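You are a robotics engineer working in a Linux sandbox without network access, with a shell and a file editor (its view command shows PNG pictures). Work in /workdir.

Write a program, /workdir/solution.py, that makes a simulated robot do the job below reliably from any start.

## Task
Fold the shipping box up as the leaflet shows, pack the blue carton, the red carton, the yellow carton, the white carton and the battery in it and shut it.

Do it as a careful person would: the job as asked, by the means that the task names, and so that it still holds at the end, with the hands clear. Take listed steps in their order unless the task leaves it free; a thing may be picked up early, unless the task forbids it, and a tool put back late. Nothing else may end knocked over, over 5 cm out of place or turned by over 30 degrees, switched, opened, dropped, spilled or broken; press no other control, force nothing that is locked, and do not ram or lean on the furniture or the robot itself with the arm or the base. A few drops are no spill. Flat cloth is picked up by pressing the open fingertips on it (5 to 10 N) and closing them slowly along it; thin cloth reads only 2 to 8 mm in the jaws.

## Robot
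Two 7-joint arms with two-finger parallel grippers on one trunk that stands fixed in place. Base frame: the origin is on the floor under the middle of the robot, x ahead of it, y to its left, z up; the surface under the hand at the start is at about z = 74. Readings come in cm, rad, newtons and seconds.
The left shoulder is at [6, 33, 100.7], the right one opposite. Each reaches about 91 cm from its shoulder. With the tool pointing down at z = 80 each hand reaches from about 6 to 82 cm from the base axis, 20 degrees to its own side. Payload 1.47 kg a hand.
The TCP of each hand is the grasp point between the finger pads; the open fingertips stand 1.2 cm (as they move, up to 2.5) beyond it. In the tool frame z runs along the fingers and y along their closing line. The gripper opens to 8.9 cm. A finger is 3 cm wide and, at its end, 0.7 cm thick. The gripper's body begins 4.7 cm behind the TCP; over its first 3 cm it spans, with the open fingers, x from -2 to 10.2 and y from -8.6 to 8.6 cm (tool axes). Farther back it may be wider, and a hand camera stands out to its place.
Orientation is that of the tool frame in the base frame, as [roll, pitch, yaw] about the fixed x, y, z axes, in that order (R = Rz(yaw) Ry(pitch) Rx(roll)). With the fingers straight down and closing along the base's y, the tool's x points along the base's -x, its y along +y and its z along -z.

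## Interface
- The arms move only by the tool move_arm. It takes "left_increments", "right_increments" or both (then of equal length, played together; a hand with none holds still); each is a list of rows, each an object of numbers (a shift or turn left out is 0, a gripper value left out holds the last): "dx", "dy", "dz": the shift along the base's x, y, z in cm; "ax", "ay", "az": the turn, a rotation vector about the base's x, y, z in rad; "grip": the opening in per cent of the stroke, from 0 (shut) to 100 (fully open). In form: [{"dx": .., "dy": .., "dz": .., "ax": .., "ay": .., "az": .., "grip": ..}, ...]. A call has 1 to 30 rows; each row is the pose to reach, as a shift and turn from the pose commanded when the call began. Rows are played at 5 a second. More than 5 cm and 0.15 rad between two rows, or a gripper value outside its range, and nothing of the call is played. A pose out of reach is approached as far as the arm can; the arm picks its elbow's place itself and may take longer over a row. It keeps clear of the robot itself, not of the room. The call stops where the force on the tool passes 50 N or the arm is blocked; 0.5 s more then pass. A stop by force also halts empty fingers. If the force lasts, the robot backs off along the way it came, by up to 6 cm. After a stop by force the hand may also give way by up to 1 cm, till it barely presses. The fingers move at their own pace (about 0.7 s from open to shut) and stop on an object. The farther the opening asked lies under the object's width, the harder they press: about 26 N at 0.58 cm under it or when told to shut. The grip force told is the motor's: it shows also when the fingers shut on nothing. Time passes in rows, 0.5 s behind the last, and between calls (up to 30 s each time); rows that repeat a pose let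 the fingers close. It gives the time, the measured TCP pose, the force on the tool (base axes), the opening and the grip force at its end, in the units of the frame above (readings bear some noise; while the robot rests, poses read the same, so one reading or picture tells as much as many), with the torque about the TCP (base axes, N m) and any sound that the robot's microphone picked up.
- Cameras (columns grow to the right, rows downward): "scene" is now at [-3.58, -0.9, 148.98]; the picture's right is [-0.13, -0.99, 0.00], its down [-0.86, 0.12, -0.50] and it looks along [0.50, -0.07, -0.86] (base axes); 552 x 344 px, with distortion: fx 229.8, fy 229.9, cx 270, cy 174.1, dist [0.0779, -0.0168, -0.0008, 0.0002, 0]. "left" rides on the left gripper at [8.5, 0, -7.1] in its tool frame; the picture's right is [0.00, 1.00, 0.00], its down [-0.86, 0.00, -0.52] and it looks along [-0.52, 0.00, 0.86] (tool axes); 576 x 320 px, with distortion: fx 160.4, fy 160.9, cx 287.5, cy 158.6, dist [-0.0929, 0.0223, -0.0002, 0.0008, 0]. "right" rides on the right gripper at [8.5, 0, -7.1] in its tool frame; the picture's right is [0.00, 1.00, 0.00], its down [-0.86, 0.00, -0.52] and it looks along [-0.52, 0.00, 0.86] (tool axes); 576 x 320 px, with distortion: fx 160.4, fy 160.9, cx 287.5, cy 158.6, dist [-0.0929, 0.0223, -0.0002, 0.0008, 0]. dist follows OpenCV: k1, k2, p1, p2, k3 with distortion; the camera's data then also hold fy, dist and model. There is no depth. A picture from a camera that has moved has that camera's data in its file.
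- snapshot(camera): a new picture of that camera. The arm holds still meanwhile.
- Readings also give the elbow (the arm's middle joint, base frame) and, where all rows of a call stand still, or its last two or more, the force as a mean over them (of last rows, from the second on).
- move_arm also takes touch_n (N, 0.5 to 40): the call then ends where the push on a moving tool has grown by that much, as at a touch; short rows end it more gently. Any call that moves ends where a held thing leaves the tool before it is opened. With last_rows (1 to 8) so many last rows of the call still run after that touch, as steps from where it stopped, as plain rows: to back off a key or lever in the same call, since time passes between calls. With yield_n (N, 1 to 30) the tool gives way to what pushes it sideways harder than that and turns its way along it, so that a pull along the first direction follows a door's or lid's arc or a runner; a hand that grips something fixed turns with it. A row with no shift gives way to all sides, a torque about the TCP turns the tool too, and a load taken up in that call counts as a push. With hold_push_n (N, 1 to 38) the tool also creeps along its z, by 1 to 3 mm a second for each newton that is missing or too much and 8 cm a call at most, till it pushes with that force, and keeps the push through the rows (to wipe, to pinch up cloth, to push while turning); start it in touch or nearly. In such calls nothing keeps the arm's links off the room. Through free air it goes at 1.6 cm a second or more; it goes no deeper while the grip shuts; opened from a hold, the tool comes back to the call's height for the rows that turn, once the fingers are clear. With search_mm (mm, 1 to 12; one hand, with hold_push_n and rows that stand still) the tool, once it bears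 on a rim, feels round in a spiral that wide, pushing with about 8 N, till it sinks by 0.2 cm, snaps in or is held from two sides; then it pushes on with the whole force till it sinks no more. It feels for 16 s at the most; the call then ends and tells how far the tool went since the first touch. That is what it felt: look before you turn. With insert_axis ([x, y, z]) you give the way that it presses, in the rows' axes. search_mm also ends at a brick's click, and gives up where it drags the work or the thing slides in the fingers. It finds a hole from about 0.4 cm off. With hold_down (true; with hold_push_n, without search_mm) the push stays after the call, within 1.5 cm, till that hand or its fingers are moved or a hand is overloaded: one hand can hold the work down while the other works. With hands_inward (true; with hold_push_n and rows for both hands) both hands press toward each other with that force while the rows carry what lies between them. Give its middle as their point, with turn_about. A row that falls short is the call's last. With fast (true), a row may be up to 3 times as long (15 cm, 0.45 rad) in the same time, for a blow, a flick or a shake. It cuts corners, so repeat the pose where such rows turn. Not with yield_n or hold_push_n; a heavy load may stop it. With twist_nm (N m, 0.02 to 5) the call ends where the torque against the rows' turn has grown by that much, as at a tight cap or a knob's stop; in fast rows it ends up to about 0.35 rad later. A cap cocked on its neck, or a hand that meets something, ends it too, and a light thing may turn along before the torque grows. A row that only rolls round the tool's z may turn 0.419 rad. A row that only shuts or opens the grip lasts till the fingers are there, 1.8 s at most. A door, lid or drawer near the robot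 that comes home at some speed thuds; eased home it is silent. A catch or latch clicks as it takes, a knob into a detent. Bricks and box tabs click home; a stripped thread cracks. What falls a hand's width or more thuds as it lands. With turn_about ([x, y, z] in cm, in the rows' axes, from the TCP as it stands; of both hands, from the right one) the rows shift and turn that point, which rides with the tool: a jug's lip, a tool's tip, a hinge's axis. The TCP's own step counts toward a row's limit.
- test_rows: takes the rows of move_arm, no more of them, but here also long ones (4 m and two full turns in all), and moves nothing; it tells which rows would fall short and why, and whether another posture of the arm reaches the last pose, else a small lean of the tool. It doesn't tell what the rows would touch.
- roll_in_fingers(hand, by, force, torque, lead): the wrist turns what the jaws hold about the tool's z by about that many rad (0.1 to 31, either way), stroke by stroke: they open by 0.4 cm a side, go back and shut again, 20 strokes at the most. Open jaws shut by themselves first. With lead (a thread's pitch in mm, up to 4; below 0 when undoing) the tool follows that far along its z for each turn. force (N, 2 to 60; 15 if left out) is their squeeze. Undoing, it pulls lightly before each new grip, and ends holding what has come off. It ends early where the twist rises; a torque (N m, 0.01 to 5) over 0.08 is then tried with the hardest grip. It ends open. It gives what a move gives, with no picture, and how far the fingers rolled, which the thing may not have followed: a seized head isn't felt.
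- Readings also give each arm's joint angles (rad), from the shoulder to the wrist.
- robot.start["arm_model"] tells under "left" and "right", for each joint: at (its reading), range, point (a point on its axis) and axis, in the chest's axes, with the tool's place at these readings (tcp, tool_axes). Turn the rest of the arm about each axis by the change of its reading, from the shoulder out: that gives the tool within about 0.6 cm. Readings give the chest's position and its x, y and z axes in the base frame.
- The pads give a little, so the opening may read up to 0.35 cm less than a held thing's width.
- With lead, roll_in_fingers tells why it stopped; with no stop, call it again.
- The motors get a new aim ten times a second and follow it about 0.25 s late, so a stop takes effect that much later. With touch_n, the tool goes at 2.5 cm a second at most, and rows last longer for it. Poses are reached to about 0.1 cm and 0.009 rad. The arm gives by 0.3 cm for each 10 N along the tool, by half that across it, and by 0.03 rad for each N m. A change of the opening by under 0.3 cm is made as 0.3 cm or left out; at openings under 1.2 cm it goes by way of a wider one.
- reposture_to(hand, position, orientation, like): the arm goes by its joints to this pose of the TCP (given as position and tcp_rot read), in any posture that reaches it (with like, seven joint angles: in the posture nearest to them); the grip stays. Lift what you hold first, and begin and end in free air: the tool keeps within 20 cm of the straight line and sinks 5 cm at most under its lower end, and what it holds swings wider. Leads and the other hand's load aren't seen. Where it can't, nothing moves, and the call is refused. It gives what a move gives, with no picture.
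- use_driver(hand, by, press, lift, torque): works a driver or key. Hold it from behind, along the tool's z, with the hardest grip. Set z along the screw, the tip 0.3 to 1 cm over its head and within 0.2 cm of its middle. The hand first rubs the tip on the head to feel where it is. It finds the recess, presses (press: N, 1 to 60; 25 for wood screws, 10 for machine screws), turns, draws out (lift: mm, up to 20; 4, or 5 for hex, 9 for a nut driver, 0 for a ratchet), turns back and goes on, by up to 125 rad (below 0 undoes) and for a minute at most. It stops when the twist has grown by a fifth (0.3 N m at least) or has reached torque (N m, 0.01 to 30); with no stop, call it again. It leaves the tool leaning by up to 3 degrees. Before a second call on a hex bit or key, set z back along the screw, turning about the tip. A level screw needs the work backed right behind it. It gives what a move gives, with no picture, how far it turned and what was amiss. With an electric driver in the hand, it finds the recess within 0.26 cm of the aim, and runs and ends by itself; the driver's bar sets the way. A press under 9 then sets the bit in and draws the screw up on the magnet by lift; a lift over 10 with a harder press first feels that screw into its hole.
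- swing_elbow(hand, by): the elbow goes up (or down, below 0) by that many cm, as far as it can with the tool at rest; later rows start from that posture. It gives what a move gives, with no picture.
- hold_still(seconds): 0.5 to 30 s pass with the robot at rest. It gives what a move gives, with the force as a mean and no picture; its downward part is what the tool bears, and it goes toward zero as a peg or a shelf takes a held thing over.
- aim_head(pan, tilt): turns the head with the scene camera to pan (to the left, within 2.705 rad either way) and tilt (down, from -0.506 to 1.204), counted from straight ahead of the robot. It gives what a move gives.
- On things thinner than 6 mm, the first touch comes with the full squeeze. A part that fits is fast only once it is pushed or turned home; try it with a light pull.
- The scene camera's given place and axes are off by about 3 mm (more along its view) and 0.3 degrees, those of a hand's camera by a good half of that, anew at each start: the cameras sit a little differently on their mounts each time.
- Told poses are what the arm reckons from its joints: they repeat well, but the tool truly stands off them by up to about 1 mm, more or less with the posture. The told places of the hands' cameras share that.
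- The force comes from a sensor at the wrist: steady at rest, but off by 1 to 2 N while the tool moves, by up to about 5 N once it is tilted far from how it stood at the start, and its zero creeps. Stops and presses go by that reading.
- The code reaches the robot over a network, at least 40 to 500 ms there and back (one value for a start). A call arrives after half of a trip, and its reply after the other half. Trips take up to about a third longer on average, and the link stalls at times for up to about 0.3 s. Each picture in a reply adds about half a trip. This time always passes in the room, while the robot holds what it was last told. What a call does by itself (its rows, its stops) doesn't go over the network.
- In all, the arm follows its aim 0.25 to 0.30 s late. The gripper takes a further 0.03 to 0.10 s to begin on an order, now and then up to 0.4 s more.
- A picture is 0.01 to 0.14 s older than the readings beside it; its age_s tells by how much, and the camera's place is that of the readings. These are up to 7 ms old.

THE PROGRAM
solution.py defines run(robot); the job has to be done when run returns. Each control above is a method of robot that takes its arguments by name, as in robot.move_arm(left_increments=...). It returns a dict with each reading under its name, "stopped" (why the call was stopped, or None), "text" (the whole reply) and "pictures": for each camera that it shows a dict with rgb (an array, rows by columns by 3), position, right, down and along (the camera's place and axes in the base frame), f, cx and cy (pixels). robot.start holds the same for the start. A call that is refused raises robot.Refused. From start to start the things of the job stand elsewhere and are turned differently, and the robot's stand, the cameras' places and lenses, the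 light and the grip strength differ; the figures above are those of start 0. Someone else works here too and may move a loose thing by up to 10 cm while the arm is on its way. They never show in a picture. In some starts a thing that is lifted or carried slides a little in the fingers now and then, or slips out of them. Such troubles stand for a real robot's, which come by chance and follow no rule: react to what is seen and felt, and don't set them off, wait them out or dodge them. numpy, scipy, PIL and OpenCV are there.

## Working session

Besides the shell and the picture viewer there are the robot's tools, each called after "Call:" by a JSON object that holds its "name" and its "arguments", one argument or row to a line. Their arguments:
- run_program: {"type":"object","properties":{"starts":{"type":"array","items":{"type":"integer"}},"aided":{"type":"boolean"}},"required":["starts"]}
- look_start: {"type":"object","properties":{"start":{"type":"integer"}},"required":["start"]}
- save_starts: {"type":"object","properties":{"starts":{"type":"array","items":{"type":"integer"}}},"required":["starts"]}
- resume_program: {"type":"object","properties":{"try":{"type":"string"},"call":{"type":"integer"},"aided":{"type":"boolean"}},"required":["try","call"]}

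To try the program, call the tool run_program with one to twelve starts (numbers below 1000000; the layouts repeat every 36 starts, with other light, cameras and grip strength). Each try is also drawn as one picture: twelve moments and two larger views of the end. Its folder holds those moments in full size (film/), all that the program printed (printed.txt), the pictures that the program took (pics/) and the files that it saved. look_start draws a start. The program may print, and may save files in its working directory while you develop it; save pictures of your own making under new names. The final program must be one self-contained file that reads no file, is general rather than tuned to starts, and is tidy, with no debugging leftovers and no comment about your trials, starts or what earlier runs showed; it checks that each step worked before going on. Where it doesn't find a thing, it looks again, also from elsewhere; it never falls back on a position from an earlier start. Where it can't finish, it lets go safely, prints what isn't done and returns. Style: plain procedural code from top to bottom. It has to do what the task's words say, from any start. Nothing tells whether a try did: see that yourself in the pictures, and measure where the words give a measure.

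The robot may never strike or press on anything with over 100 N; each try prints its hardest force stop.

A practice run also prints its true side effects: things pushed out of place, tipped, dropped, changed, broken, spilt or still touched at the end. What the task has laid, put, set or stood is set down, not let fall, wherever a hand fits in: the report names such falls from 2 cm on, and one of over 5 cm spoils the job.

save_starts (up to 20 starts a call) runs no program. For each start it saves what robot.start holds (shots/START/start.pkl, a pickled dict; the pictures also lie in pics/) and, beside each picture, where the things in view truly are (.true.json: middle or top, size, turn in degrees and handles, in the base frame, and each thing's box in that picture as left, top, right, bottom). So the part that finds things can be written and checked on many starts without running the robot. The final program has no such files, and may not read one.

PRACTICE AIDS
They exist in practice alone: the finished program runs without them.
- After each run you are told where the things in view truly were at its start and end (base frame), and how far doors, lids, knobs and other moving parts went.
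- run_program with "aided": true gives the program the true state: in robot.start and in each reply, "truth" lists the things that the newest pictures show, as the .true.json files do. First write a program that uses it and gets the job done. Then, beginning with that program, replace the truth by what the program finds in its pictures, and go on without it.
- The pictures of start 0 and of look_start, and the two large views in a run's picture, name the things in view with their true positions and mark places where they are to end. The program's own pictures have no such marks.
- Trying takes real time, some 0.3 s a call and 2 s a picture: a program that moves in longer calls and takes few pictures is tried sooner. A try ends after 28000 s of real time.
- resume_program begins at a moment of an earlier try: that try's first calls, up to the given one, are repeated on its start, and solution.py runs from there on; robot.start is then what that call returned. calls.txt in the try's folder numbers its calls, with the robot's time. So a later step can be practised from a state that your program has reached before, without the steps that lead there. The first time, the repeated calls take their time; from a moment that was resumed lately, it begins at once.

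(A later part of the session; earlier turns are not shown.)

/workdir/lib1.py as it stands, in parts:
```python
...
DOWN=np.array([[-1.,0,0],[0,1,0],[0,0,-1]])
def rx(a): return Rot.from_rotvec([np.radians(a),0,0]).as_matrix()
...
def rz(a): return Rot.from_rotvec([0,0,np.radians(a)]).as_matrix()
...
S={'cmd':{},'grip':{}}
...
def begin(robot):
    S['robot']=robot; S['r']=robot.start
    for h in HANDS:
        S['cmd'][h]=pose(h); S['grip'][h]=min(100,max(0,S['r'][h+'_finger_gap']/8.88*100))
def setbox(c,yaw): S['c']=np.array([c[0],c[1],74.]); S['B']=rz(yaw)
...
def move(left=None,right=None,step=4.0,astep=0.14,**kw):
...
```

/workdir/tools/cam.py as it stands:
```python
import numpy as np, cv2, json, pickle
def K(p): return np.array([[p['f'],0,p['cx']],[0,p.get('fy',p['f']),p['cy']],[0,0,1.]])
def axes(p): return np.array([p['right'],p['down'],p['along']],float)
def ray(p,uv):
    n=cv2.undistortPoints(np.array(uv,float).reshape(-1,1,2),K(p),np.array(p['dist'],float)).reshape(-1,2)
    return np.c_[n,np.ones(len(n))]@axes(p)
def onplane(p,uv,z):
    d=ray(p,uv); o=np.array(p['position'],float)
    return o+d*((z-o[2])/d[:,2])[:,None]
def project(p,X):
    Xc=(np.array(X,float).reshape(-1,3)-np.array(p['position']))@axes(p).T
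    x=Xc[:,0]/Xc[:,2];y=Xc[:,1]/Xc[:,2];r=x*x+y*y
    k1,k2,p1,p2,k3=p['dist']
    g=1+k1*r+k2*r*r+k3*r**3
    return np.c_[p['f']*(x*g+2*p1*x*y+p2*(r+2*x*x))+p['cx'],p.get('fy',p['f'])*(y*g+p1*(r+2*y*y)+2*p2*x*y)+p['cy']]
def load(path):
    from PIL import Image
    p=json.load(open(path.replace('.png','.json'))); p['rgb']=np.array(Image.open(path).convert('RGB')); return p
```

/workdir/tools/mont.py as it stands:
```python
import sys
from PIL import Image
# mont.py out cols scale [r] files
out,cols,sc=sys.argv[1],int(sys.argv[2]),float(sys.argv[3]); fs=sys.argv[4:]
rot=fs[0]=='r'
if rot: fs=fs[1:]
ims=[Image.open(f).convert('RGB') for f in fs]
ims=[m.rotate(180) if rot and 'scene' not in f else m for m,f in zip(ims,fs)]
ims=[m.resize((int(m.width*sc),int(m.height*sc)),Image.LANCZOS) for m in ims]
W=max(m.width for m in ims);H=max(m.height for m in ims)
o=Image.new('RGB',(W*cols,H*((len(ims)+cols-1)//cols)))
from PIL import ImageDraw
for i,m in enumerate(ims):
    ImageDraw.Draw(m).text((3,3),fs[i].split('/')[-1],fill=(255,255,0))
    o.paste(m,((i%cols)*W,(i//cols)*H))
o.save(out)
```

Call:
{"name": "run_program", "arguments": {
  "starts": [0],
  "aided": true
}}

```text
start 0: the program ran to its end; ended at 35 s after 25 calls; force stops 0; side effects: none; picture: runs/016_start0/film.png
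truly, at the start (base frame, cm): shipping box middle [49.6, -0.7, 74.1], turned -110.0 degrees; carton middle [34.0, -27.5, 75.0], turned 50.0 degrees; shipping box inside top [49.8, -0.8, 74.3], turned -110.0 degrees; carton middle [34.1, 25.7, 75.0], turned 94.0 degrees; carton middle [39.5, -17.0, 74.9], turned -122.0 degrees; carton middle [69.1, 29.6, 75.0], turned 41.0 degrees; battery middle [63.7, 18.6, 74.8], turned -58.0 degrees; shipping box left front ear middle [44.4, 13.5, 74.1], turned to -0.0 degrees (shut 90.0, open 0.0); shipping box left side middle [53.6, 10.2, 74.1], turned to 0.0 degrees (shut 90.0, open 0.0); polish bottle middle [39.2, 37.0, 78.4], turned -90.0 degrees; shipping box right side middle [45.7, -11.6, 74.1], turned to 0.0 degrees (shut 90.0, open 0.0); shipping box right front ear middle [36.5, -8.3, 74.1], turned to -0.0 degrees (shut 90.0, open 0.0); shipping box right back ear middle [54.6, -14.8, 74.1], turned to 0.0 degrees (shut 90.0, open 0.0); shipping box left back ear middle [62.5, 6.9, 74.1], turned to 0.0 degrees (shut 90.0, open 0.0); duster middle [54.8, 41.1, 76.0], its own corners [[48.4, 48.3, 76.8], [53.5, 40.3, 74.1], [51.8, 35.9, 75.9], [60.0, 49.0, 74.1]], 26% lying open; shipping box front wall middle [40.6, 2.6, 74.1], turned to -0.0 degrees (shut 90.0, open 0.0)
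truly, at the end (base frame, cm): shipping box middle [49.6, -0.7, 74.1], turned -110.0 degrees; carton middle [34.0, -27.5, 75.0], turned 50.0 degrees; shipping box inside top [49.8, -0.8, 74.3], turned -110.0 degrees; carton middle [34.1, 25.7, 75.0], turned 94.0 degrees; carton middle [39.5, -17.0, 74.9], turned -122.0 degrees; carton middle [69.1, 29.6, 75.0], turned 41.0 degrees; battery middle [63.7, 18.6, 74.8], turned -58.0 degrees; shipping box right side middle [45.7, -11.6, 74.1], turned to 0.0 degrees (shut 90.0, open 0.0); shipping box right back ear middle [54.6, -14.8, 74.1], turned to 0.0 degrees (shut 90.0, open 0.0); shipping box right front ear middle [36.5, -8.3, 74.1], turned to -0.0 degrees (shut 90.0, open 0.0); shipping box back wall middle [58.6, -4.0, 74.1], turned to -0.0 degrees (shut 90.0, open 0.0); shipping box right lid wing middle [63.8, -17.0, 74.1], turned to 0.0 degrees (shut 90.0, open 0.0); shipping box front wall middle [40.6, 2.6, 74.1], turned to -0.0 degrees (shut 90.0, open 0.0); shipping box wall top middle [38.0, 3.5, 74.1], turned to -0.0 degrees (shut 90.0, open 0.0); shipping box lid middle [67.1, -7.0, 74.1], turned to -0.0 degrees (shut 90.0, open 0.0); shipping box inner wall middle [35.5, 4.4, 74.1], turned to 0.0 degrees (shut 90.0, open 0.0)
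truly, parts that move: shipping box left front ear turns from 90 (shut) to 0 (open) degrees: -0 at the start, -0 to -0 on the way, -0 at the end; shipping box left side turns from 90 (shut) to 0 (open) degrees: 0 at the start, 0 to 0 on the way, 0 at the end; shipping box right side turns from 90 (shut) to 0 (open) degrees: 0 at the start, 0 to 0 on the way, 0 at the end; shipping box right front ear turns from 90 (shut) to 0 (open) degrees: -0 at the start, -0 to -0 on the way, -0 at the end; shipping box right back ear turns from 90 (shut) to 0 (open) degrees: 0 at the start, 0 to 0 on the way, 0 at the end; shipping box left back ear turns from 90 (shut) to 0 (open) degrees: 0 at the start, 0 to 0 on the way, 0 at the end; shipping box front wall turns from 90 (shut) to 0 (open) degrees: -0 at the start, -0 to -0 on the way, -0 at the end; shipping box back wall turns from 90 (shut) to 0 (open) degrees: -0 at the start, -0 to -0 on the way, -0 at the end
[ 0.   -0.69 -0.72]
   short left [-0.11  1.37  0.08] head pan, tilt: [-0.134, 1.044]
   short left [-0.12 14.93  0.13] head pan, tilt: [-0.134, 1.044]
t: 11.1
left_position: [47.88, 20.93, 104.13]
left_tcp_rot: [-3.0, 0.447, 2.006]
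left_force: [-0.2, 0.0, 0.0]
left_ft_torque: [0.0, -0.02, 0.01]
left_finger_gap: 8.88
left_gripper_force: 0.0
left_joint angles: [2.51, -2.026, -0.483, 2.035, -1.436, 2.26, -3.061]
left_elbow: [30.32, 47.8, 92.01]
left hand out of reach, approached as far as the arm can: row 1 (row 1: joint 2, 7 at its end (1 is at the shoulder); short by 2.6 cm and 0.122 rad)
right_position: [48.03, -8.03, 96.0]
right_tcp_rot: [-3.141, 0.0, -3.14]
right_force: [0.2, 0.0, 0.1]
right_ft_torque: [-0.01, 0.03, 0.0]
right_finger_gap: 8.88
right_gripper_force: 0.0
right_joint angles: [1.461, 0.122, -0.962, 1.976, 0.113, 1.098, -2.691]
right_elbow: [11.0, -27.0, 129.39]
left joints allow a turn about the tool's z of: [0.0, -6.283]
chest position: [0.0, -0.01, 100.7]
chest axes: [[1.0, 0.0, 0.0], [0.0, 1.0, 0.0], [0.0, 0.0, 1.0]]
head pan, tilt: [-0.134, 1.044]
[[48.02, -8.08, 91.02], [-3.141, 0.0, -3.14], [1.452, 0.209, -0.963, 2.058, 0.208, 0.972, -2.761]]
[[48.02, -8.08, 91.02], [-3.141, 0.0, -3.14], [1.452, 0.209, -0.963, 2.058, 0.208, 0.972, -2.761]]
[[48.02, -8.08, 91.02], [-3.141, 0.0, -3.14], [1.452, 0.209, -0.963, 2.058, 0.208, 0.972, -2.761]]
[[48.02, -13.97, 90.99], [-3.14, 0.0, 1.571], [1.536, 0.091, -1.129, 2.166, 0.101, 0.941, -1.222]]
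[[48.02, -13.97, 90.99], [-3.14, 0.0, 1.571], [1.536, 0.091, -1.129, 2.166, 0.101, 0.941, -1.222]]
[[48.02, -13.97, 90.99], [-3.14, 0.0, 1.571], [1.536, 0.091, -1.129, 2.166, 0.101, 0.941, -1.222]]
```

```bash
cd /workdir; python3 tools/mont.py view/a.png 3 1.1 r $(ls runs/016_start0/pics/*left.png | tail -6)
```

```text
(no output)
```

View /workdir/view/a.png

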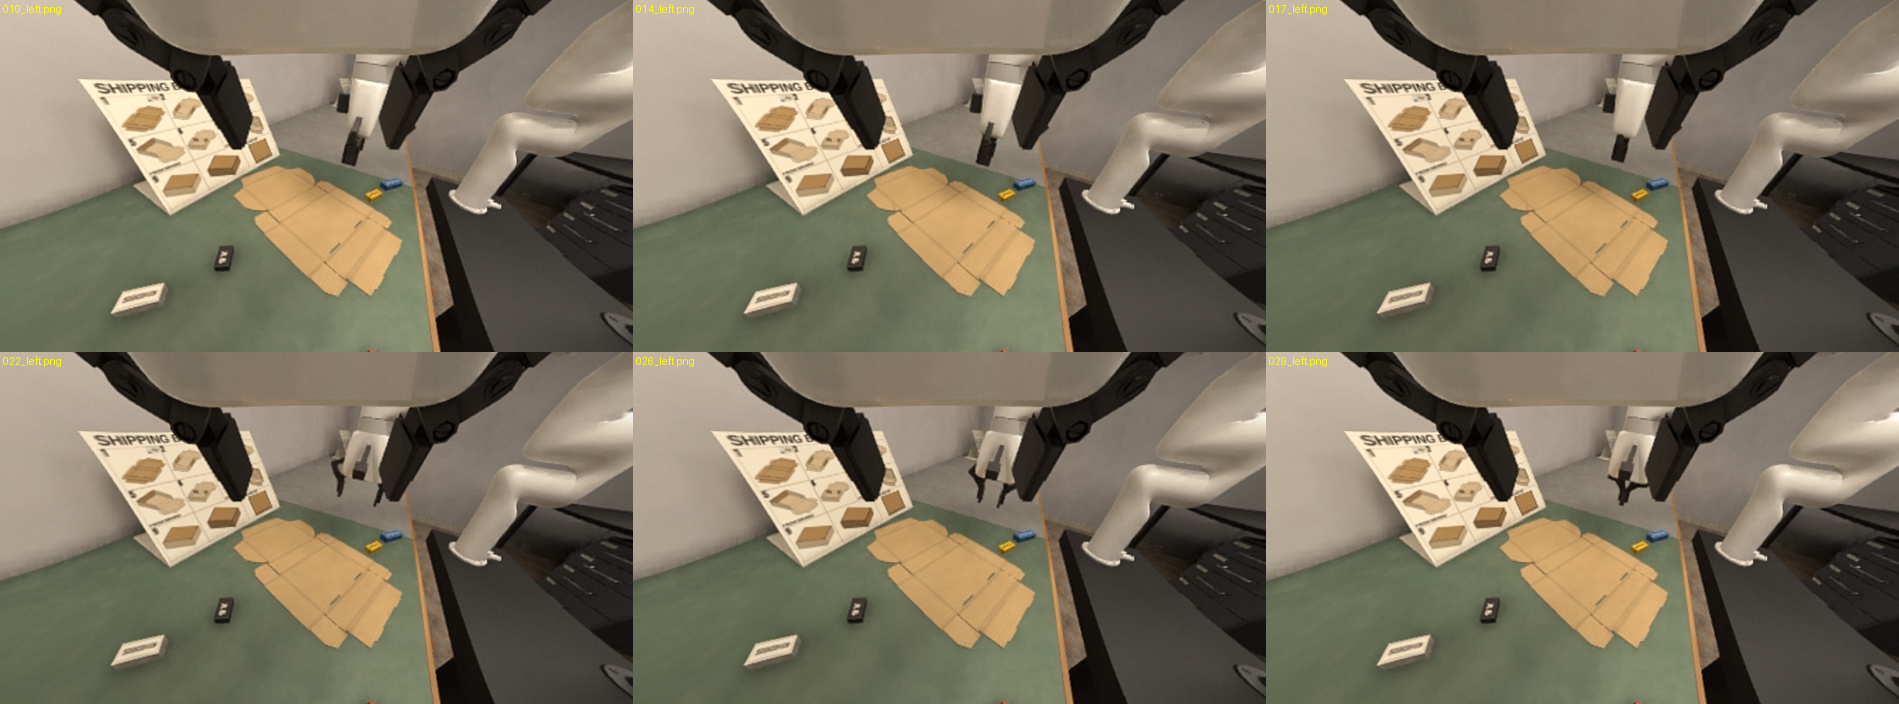

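```bash
cd /workdir; cat > tools/kin.py <<'E'
import numpy as np, pickle
from scipy.spatial.transform import Rotation as Rot
def rodr(a,t):
    K=np.array([[0,-a[2],a[1]],[a[2],0,-a[0]],[-a[1],a[0],0]]); return np.eye(3)+np.sin(t)*K+(1-np.cos(t))*K@K
class Arm:
    def __init__(s,m):
        s.q0=np.array(m['at']); s.lo,s.hi=np.array(m['range']).T; s.P=np.array(m['point'])+[0,0,100.7]
        s.A=np.array(m['axis']); s.A/=np.linalg.norm(s.A,axis=1)[:,None]
        s.t=np.array(m['tcp'])+[0,0,100.7]; s.R=Rot.from_matrix(np.array(m['tool_axes']).T).as_matrix()
    def fk(s,q):
        R=np.eye(3);t=np.zeros(3);P=[];A=[]
        for i in range(7):
            P.append(R@s.P[i]+t);A.append(R@s.A[i])
            Ri=rodr(s.A[i],q[i]-s.q0[i]); t=t+R@(s.P[i]-Ri@s.P[i]); R=R@Ri
        return R@s.t+t,R@s.R,np.array(P),np.array(A)
    def ik(s,p,R,q,it=60,mid=0.0):
        q=np.array(q,float)
        for k in range(it):
            t,Rr,P,A=s.fk(q); e=np.r_[(p-t)/30,Rot.from_matrix(R@Rr.T).as_rotvec()]
            if np.abs(e).max()<1e-3: break
            J=np.r_[np.cross(A,t-P).T/30,A.T]
            free=np.ones(7)
            for _ in range(3):
                Jf=J*free; dq=Jf.T@np.linalg.solve(Jf@Jf.T+1e-3*np.eye(6),e)
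                bad=((q<=s.lo+1e-6)&(dq<0))|((q>=s.hi-1e-6)&(dq>0))
                if not bad.any(): break
                free[bad]=0
            q=np.clip(q+dq*min(1,0.3/max(1e-9,np.abs(dq).max())),s.lo,s.hi)
        return q,np.linalg.norm(e[:3])*30,np.linalg.norm(e[3:])
_d=pickle.load(open('/workdir/shots/0/start.pkl','rb'))
ARM={h:Arm(_d['arm_model'][h]) for h in ('left','right')}
if __name__=='__main__':
    np.set_printoptions(precision=2,suppress=True,linewidth=200)
    print(ARM['right'].fk([1.536,0.091,-1.129,2.166,0.101,0.941,-1.222])[:3])
    for s in range(36):
        d=pickle.load(open(f'/workdir/shots/{s}/start.pkl','rb'))
        print(s,*[(np.array(d[h+'_position']).round().astype(int).tolist(),np.array(d[h+'_tcp_rot']).round(1).tolist(),np.array(d[h+'_joint angles']).round(1).tolist()) for h in ARM])
E
python3 tools/kin.py | tr -d ','; cat lib1.py > solution.py; cat >> solution.py <<'E'
def run(robot):
    begin(robot); setbox((50,0),0)
    import json
    move(right=(np.array([48,-12,96.]),DOWN,100),left=(np.array([48,30,104.]),rz(90)@DOWN,100))
    move(left=(np.array([48,14,96.]),rx(-90)@rz(90)@DOWN,100)); print(S['r']['text'])
    for yaw in (0,-90):
        move(right=(np.array([48,-12,90.]),rz(yaw)@DOWN,100))
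        move(left=(np.array([48,(2 if yaw==0 else 0),96.]),rx(-90)@rz(90)@DOWN,100))
        for g in (100,50,0):
            move(right=(np.array([48,-12,85.]),rz(yaw)@DOWN,g))
            r=S['r']=robot.hold_still(seconds=1); robot.snapshot(camera='left'); print(json.dumps([r['right_position'],r['right_tcp_rot']]))
        move(left=(np.array([48,14,96.]),rx(-90)@rz(90)@DOWN,100))
E
```

```text
(array([ 48.02 -13.98  90.97]) array([[ 0.  1. -0.]
       [ 1. -0. -0.]
       [-0. -0. -1.]]) array([[  6.   -33.   100.7 ]
       [  6.   -33.   100.7 ]
       [  6.09 -30.34 129.88]
       [ 10.91 -28.27 129.67]
       [ 40.91 -16.54 115.67]
       [ 40.91 -16.54 115.67]
       [ 48.04 -13.97 105.95]]))
0 ([49 21 99] [3.1 -0.0 -3.1] [1.7 -0.4 -1.3 2.0 -0.4 1.2 -2.5]) ([44 -14 103] [-3.1 0.0 -3.1] [1.5 -0.3 -0.9 2.0 -0.2 1.3 -2.5])
1 ([45 23 104] [3.1 0.0 3.1] [1.2 -0.4 -0.8 2.1 -0.3 1.4 -2.6]) ([51 -20 99] [-3.1 0.0 -3.1] [-1.2 0.5 1.7 2.0 -0.5 1.3 -2.5])
2 ([47 33 100] [3.1 0.0 3.1] [-1.1 -0.4 1.0 2.2 0.4 1.2 2.8]) ([48 -9 105] [-3.1 0.0 -3.1] [0.4 0.0 0.1 1.8 -0.0 1.4 -2.6])
3 ([45 12 99] [3.1 0.0 -3.1] [0.7 -0.1 -0.2 2.1 -0.0 1.1 -2.6]) ([40 -24 106] [3.1 0.0 3.1] [1.3 -0.7 -0.8 2.2 -0.5 1.5 -2.4])
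4 ([41 22 108] [3.1 0.0 3.1] [0.6 -0.4 -0.3 2.1 -0.1 1.4 -2.7]) ([44 -14 102] [-3.1 -0.0 -3.1] [1.5 -0.3 -0.9 2.1 -0.2 1.3 -2.5])
5 ([41 22 106] [3.1 0.0 -3.1] [0.6 -0.4 -0.3 2.2 -0.1 1.4 -2.7]) ([44 -13 106] [-3.1 -0.0 -3.1] [1.0 -0.2 -0.5 2.0 -0.1 1.4 -2.6])
6 ([49 32 105] [3.1 0.0 -3.1] [1.3 -0.4 -1.1 2.0 -0.3 1.4 -2.8]) ([44 -14 103] [-3.1 0.0 3.1] [1.5 -0.3 -0.9 2.0 -0.2 1.3 -2.5])
7 ([42 35 105] [3.1 0.0 3.1] [1.2 -0.8 -0.9 2.1 -0.6 1.6 -2.6]) ([46 -4 99] [-3.1 0.0 -3.1] [0.4 0.1 0.3 1.9 -0.0 1.2 -2.5])
8 ([42 18 102] [-3.1 -0.0 -3.1] [0.7 -0.3 -0.3 2.2 -0.1 1.2 -2.7]) ([44 -15 106] [-3.1 0.0 3.1] [1.5 -0.3 -0.9 2.0 -0.3 1.4 -2.4])
9 ([41 21 108] [-3.1 0.0 -3.1] [1.2 -0.5 -0.6 2.1 -0.3 1.5 -2.5]) ([39 -55 106] [3.1 0.0 -3.1] [-0.9 -0.3 0.3 2.1 0.1 1.4 2.5])
10 ([48 19 99] [-3.1 0.0 -3.1] [0.7 -0.1 -0.3 2.1 -0.0 1.2 -2.8]) ([42 -19 104] [-3.1 0.0 -3.1] [1.4 -0.5 -0.8 2.1 -0.4 1.4 -2.4])
11 ([43 17 107] [-3.1 0.0 -3.1] [0.7 -0.3 -0.2 2.0 -0.1 1.4 -2.7]) ([46 -19 101] [3.1 -0.0 3.1] [1.7 -0.6 -1.1 2.1 -0.5 1.3 -2.4])
12 ([42 33 104] [3.1 0.0 -3.1] [1.2 -0.8 -0.9 2.2 -0.6 1.5 -2.6]) ([45 -12 101] [-3.1 0.0 3.1] [0.6 -0.1 -0.1 2.1 -0.0 1.2 -2.6])
13 ([45 12 99] [-3.1 0.0 -3.1] [0.6 -0.1 -0.1 2.1 -0.0 1.1 -2.6]) ([54 -35 103] [-3.1 0.0 -3.1] [-1.8 -0.5 1.5 1.8 0.5 1.4 2.7])
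14 ([58 27 98] [-3.1 0.0 -3.1] [2.1 -0.6 -1.7 1.7 -0.6 1.3 -2.6]) ([45 -21 101] [3.1 0.0 3.1] [1.7 -0.7 -1.1 2.1 -0.6 1.4 -2.3])
15 ([44 39 106] [-3.1 0.0 3.1] [-1.1 -0.5 0.8 2.1 0.3 1.4 2.7]) ([46 -7 98] [-3.1 0.0 -3.1] [0.5 0.0 0.1 2.0 -0.0 1.2 -2.6])
16 ([39 4 107] [-3.1 0.0 3.1] [0.6 -0.1 0.1 1.9 0.0 1.4 -2.4]) ([39 -25 108] [-3.1 0.0 3.1] [1.3 -0.7 -0.7 2.1 -0.5 1.6 -2.4])
17 ([38 27 108] [-3.1 0.0 -3.1] [0.6 -0.6 -0.3 2.2 -0.2 1.5 -2.8]) ([56 -17 98] [-3.1 0.0 -3.1] [-0.8 0.7 1.5 1.8 -0.7 1.4 -2.3])
18 ([42 20 108] [-3.1 0.0 -3.1] [1.1 -0.4 -0.6 2.0 -0.2 1.5 -2.6]) ([59 -30 101] [-3.1 0.0 -3.1] [-1.0 0.7 1.5 1.7 -0.7 1.4 -2.6])
19 ([37 28 108] [3.1 0.0 -3.1] [1.1 -0.8 -0.6 2.2 -0.4 1.6 -2.5]) ([45 -12 103] [3.1 0.0 -3.1] [0.7 -0.1 -0.2 2.0 -0.0 1.3 -2.6])
20 ([45 11 102] [3.1 0.0 3.1] [0.6 -0.1 -0.0 2.0 -0.0 1.3 -2.6]) ([43 -31 101] [3.1 0.0 3.1] [-1.1 -0.7 0.9 2.2 0.5 1.4 2.7])
21 ([39 25 108] [-3.1 0.0 -3.1] [0.8 -0.5 -0.4 2.2 -0.2 1.5 -2.7]) ([46 -6 103] [-3.1 0.0 -3.1] [-0.7 0.8 1.8 1.8 -0.8 1.5 -2.0])
22 ([46 21 105] [-3.1 0.0 3.1] [1.2 -0.3 -0.8 2.0 -0.2 1.4 -2.7]) ([45 -11 105] [-3.1 -0.0 3.1] [0.5 -0.1 0.0 1.9 0.0 1.3 -2.6])
23 ([44 15 107] [-3.1 0.0 -3.1] [0.7 -0.2 -0.2 2.0 -0.1 1.4 -2.7]) ([51 -24 98] [3.1 -0.0 -3.1] [0.1 -0.0 0.1 2.0 0.0 1.1 -2.9])
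24 ([45 10 103] [3.1 0.0 3.1] [0.5 -0.1 0.0 2.0 0.0 1.3 -2.6]) ([48 -34 104] [3.1 0.0 -3.1] [-1.2 -0.4 1.0 2.0 0.3 1.4 2.8])
25 ([43 16 102] [-3.1 0.0 -3.1] [0.7 -0.2 -0.2 2.1 -0.1 1.2 -2.7]) ([44 -26 101] [3.1 0.0 -3.1] [1.5 -0.8 -1.0 2.2 -0.6 1.5 -2.4])
26 ([49 21 98] [3.1 0.0 -3.1] [1.8 -0.6 -1.3 2.1 -0.6 1.3 -2.4]) ([55 -26 100] [-3.1 0.0 3.1] [-1.2 0.5 1.6 1.8 -0.5 1.3 -2.6])
27 ([43 18 106] [3.1 0.0 -3.1] [0.7 -0.3 -0.2 2.1 -0.1 1.4 -2.7]) ([44 -16 104] [3.1 0.0 -3.1] [1.4 -0.4 -0.9 2.1 -0.3 1.3 -2.5])
28 ([49 21 99] [3.1 0.0 3.1] [1.8 -0.6 -1.3 2.1 -0.6 1.3 -2.4]) ([54 -21 98] [-3.1 0.0 -3.1] [-1.1 0.6 1.6 1.9 -0.6 1.3 -2.5])
29 ([56 31 101] [-3.1 0.0 -3.1] [2.0 -0.8 -1.4 1.8 -0.8 1.5 -2.5]) ([46 -17 100] [3.1 0.0 -3.1] [1.7 -0.5 -1.2 2.1 -0.5 1.3 -2.4])
30 ([49 21 99] [-3.1 0.0 -3.1] [0.6 -0.1 -0.3 2.1 -0.0 1.1 -2.8]) ([43 -17 103] [3.1 -0.0 -3.1] [1.4 -0.4 -0.9 2.1 -0.3 1.3 -2.4])
31 ([54 31 103] [3.1 0.0 -3.1] [1.8 -0.7 -1.4 1.8 -0.7 1.5 -2.6]) ([42 -19 106] [3.1 0.0 -3.1] [1.4 -0.5 -0.8 2.1 -0.4 1.4 -2.4])
32 ([44 14 99] [-3.1 0.0 3.1] [0.7 -0.2 -0.2 2.1 -0.0 1.2 -2.6]) ([43 -27 103] [3.1 -0.0 -3.1] [1.5 -0.8 -1.0 2.1 -0.6 1.5 -2.4])
33 ([61 25 97] [3.1 0.0 -3.1] [-0.5 0.4 0.8 1.7 -0.3 1.2 -2.8]) ([39 -25 105] [-3.1 -0.0 -3.1] [1.3 -0.8 -0.7 2.2 -0.5 1.5 -2.4])
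34 ([45 28 108] [3.1 0.0 3.1] [1.1 -0.5 -0.8 2.0 -0.3 1.5 -2.7]) ([45 -12 102] [-3.1 0.0 3.1] [0.6 -0.1 -0.1 2.0 -0.0 1.3 -2.6])
35 ([58 33 102] [-3.1 0.0 -3.1] [2.0 -0.9 -1.4 1.7 -0.9 1.6 -2.6]) ([45 -10 102] [-3.1 0.0 -3.1] [0.5 -0.1 0.0 2.0 0.0 1.2 -2.6])
```

Call:
{"name": "run_program", "arguments": {
  "starts": [0],
  "aided": true
}}

```text
start 0: the program ran to its end; ended at 37 s after 26 calls; force stops 0; side effects: none; picture: runs/017_start0/film.png
truly, at the start (base frame, cm): shipping box middle [49.6, -0.7, 74.1], turned -110.0 degrees; carton middle [34.0, -27.5, 75.0], turned 50.0 degrees; shipping box inside top [49.8, -0.8, 74.3], turned -110.0 degrees; carton middle [34.1, 25.7, 75.0], turned 94.0 degrees; carton middle [39.5, -17.0, 74.9], turned -122.0 degrees; carton middle [69.1, 29.6, 75.0], turned 41.0 degrees; battery middle [63.7, 18.6, 74.8], turned -58.0 degrees; shipping box left front ear middle [44.4, 13.5, 74.1], turned to -0.0 degrees (shut 90.0, open 0.0); shipping box left side middle [53.6, 10.2, 74.1], turned to 0.0 degrees (shut 90.0, open 0.0); polish bottle middle [39.2, 37.0, 78.4], turned -90.0 degrees; shipping box right side middle [45.7, -11.6, 74.1], turned to 0.0 degrees (shut 90.0, open 0.0); shipping box right front ear middle [36.5, -8.3, 74.1], turned to -0.0 degrees (shut 90.0, open 0.0); shipping box right back ear middle [54.6, -14.8, 74.1], turned to 0.0 degrees (shut 90.0, open 0.0); shipping box left back ear middle [62.5, 6.9, 74.1], turned to 0.0 degrees (shut 90.0, open 0.0); duster middle [54.8, 41.1, 76.0], its own corners [[48.4, 48.3, 76.8], [53.5, 40.3, 74.1], [51.8, 35.9, 75.9], [60.0, 49.0, 74.1]], 26% lying open; shipping box front wall middle [40.6, 2.6, 74.1], turned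 to -0.0 degrees (shut 90.0, open 0.0)
truly, at the end (base frame, cm): shipping box middle [49.6, -0.7, 74.1], turned -110.0 degrees; carton middle [34.0, -27.5, 75.0], turned 50.0 degrees; shipping box inside top [49.8, -0.8, 74.3], turned -110.0 degrees; carton middle [34.1, 25.7, 75.0], turned 94.0 degrees; carton middle [39.5, -17.0, 74.9], turned -122.0 degrees; battery middle [63.7, 18.6, 74.8], turned -58.0 degrees; shipping box right side middle [45.7, -11.6, 74.1], turned to 0.0 degrees (shut 90.0, open 0.0); shipping box right back ear middle [54.6, -14.8, 74.1], turned to 0.0 degrees (shut 90.0, open 0.0); shipping box right front ear middle [36.5, -8.3, 74.1], turned to -0.0 degrees (shut 90.0, open 0.0); shipping box back wall middle [58.6, -4.0, 74.1], turned to -0.0 degrees (shut 90.0, open 0.0); shipping box front wall middle [40.6, 2.6, 74.1], turned to -0.0 degrees (shut 90.0, open 0.0); shipping box right lid wing middle [63.8, -17.0, 74.1], turned to 0.0 degrees (shut 90.0, open 0.0); shipping box wall top middle [38.0, 3.5, 74.1], turned to -0.0 degrees (shut 90.0, open 0.0); shipping box left front ear middle [44.4, 13.5, 74.1], turned to -0.0 degrees (shut 90.0, open 0.0); shipping box lid middle [67.1, -7.0, 74.1], turned to -0.0 degrees (shut 90.0, open 0.0); shipping box left side middle [53.6, 10.2, 74.1], turned to 0.0 degrees (shut 90.0, open 0.0)
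truly, parts that move: shipping box left front ear turns from 90 (shut) to 0 (open) degrees: -0 at the start, -0 to -0 on the way, -0 at the end; shipping box left side turns from 90 (shut) to 0 (open) degrees: 0 at the start, 0 to 0 on the way, 0 at the end; shipping box right side turns from 90 (shut) to 0 (open) degrees: 0 at the start, 0 to 0 on the way, 0 at the end; shipping box right front ear turns from 90 (shut) to 0 (open) degrees: -0 at the start, -0 to -0 on the way, -0 at the end; shipping box right back ear turns from 90 (shut) to 0 (open) degrees: 0 at the start, 0 to 0 on the way, 0 at the end; shipping box left back ear turns from 90 (shut) to 0 (open) degrees: 0 at the start, 0 to 0 on the way, 0 at the end; shipping box front wall turns from 90 (shut) to 0 (open) degrees: -0 at the start, -0 to -0 on the way, -0 at the end; shipping box back wall turns from 90 (shut) to 0 (open) degrees: -0 at the start, -0 to -0 on the way, -0 at the end
t: 6.2
left_position: [48.01, 13.96, 95.97]
left_tcp_rot: [-0.718, -1.571, 2.283]
left_force: [-0.4, 0.3, -0.1]
left_ft_torque: [-0.01, 0.0, 0.06]
left_finger_gap: 8.88
left_gripper_force: 0.1
left_joint angles: [1.698, -1.361, -1.688, 2.393, 0.36, 0.679, -1.95]
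left_elbow: [14.79, 60.88, 106.2]
right_position: [48.0, -12.02, 96.01]
right_tcp_rot: [-3.141, 0.0, -3.14]
right_force: [0.3, -0.1, 0.1]
right_ft_torque: [0.02, 0.04, 0.0]
right_finger_gap: 8.88
right_gripper_force: 0.1
right_joint angles: [1.468, 0.014, -1.011, 2.053, 0.014, 1.082, -2.691]
right_elbow: [10.71, -30.3, 130.0]
left joints allow a turn about the tool's z of: [1.745, -5.585]
chest position: [0.01, -0.01, 100.7]
chest axes: [[1.0, -0.0001, -0.0001], [0.0001, 1.0, 0.0], [0.0001, 0.0, 1.0]]
head pan, tilt: [-0.134, 1.044]
[[48.03, -12.05, 85.05], [-3.141, 0.0, -3.14]]
[[48.04, -12.05, 85.05], [-3.141, 0.0, -3.14]]
[[48.04, -12.05, 85.05], [-3.141, 0.0, -3.14]]
[[47.96, -12.04, 85.03], [3.14, 0.0, 1.572]]
[[47.96, -12.04, 85.03], [3.14, 0.0, 1.572]]
[[47.96, -12.04, 85.03], [3.14, 0.0, 1.572]]
```

```bash
cd /workdir; cat > tools/sil.py <<'E'
import sys,glob; sys.path.insert(0,'tools')
from cam import *
from PIL import Image
fs=sorted(glob.glob('runs/017_start0/pics/*left.png'))[-6:]
sc=22; tiles=[]
for i,f in enumerate(fs):
    p=load(f)
    A,Z=np.meshgrid(np.arange(-12*sc,12*sc)/sc,np.arange(-24*sc,4*sc)/sc)
    P=np.stack([48+A,-12.05+(0 if i<3 else 0.5)+0*A,85.05-Z],-1)
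    uv=project(p,P.reshape(-1,3)).reshape(A.shape+(2,)).astype(np.float32)
    im=cv2.remap(p['rgb'],uv[...,0],uv[...,1],cv2.INTER_CUBIC)
    im=(255*(im/255.)**0.6).astype(np.uint8)
    for k in range(-12,13,2): cv2.line(im,((k+12)*sc,0),((k+12)*sc,999),(0,255,255) if k else (255,0,0),1); cv2.putText(im,str(k),((k+12)*sc+2,12),0,0.4,(0,0,255))
    for k in range(-24,5,2): cv2.line(im,(0,(k+24)*sc),(999,(k+24)*sc),(0,255,255) if k else (255,0,0),1); cv2.putText(im,str(k),(2,(k+24)*sc-2),0,0.4,(0,0,255))
    tiles.append(im)
Image.fromarray(np.vstack([np.hstack(tiles[:3]),np.hstack(tiles[3:])])).save('view/a.png')
E
python3 tools/sil.py
```

```text
(no output)
```

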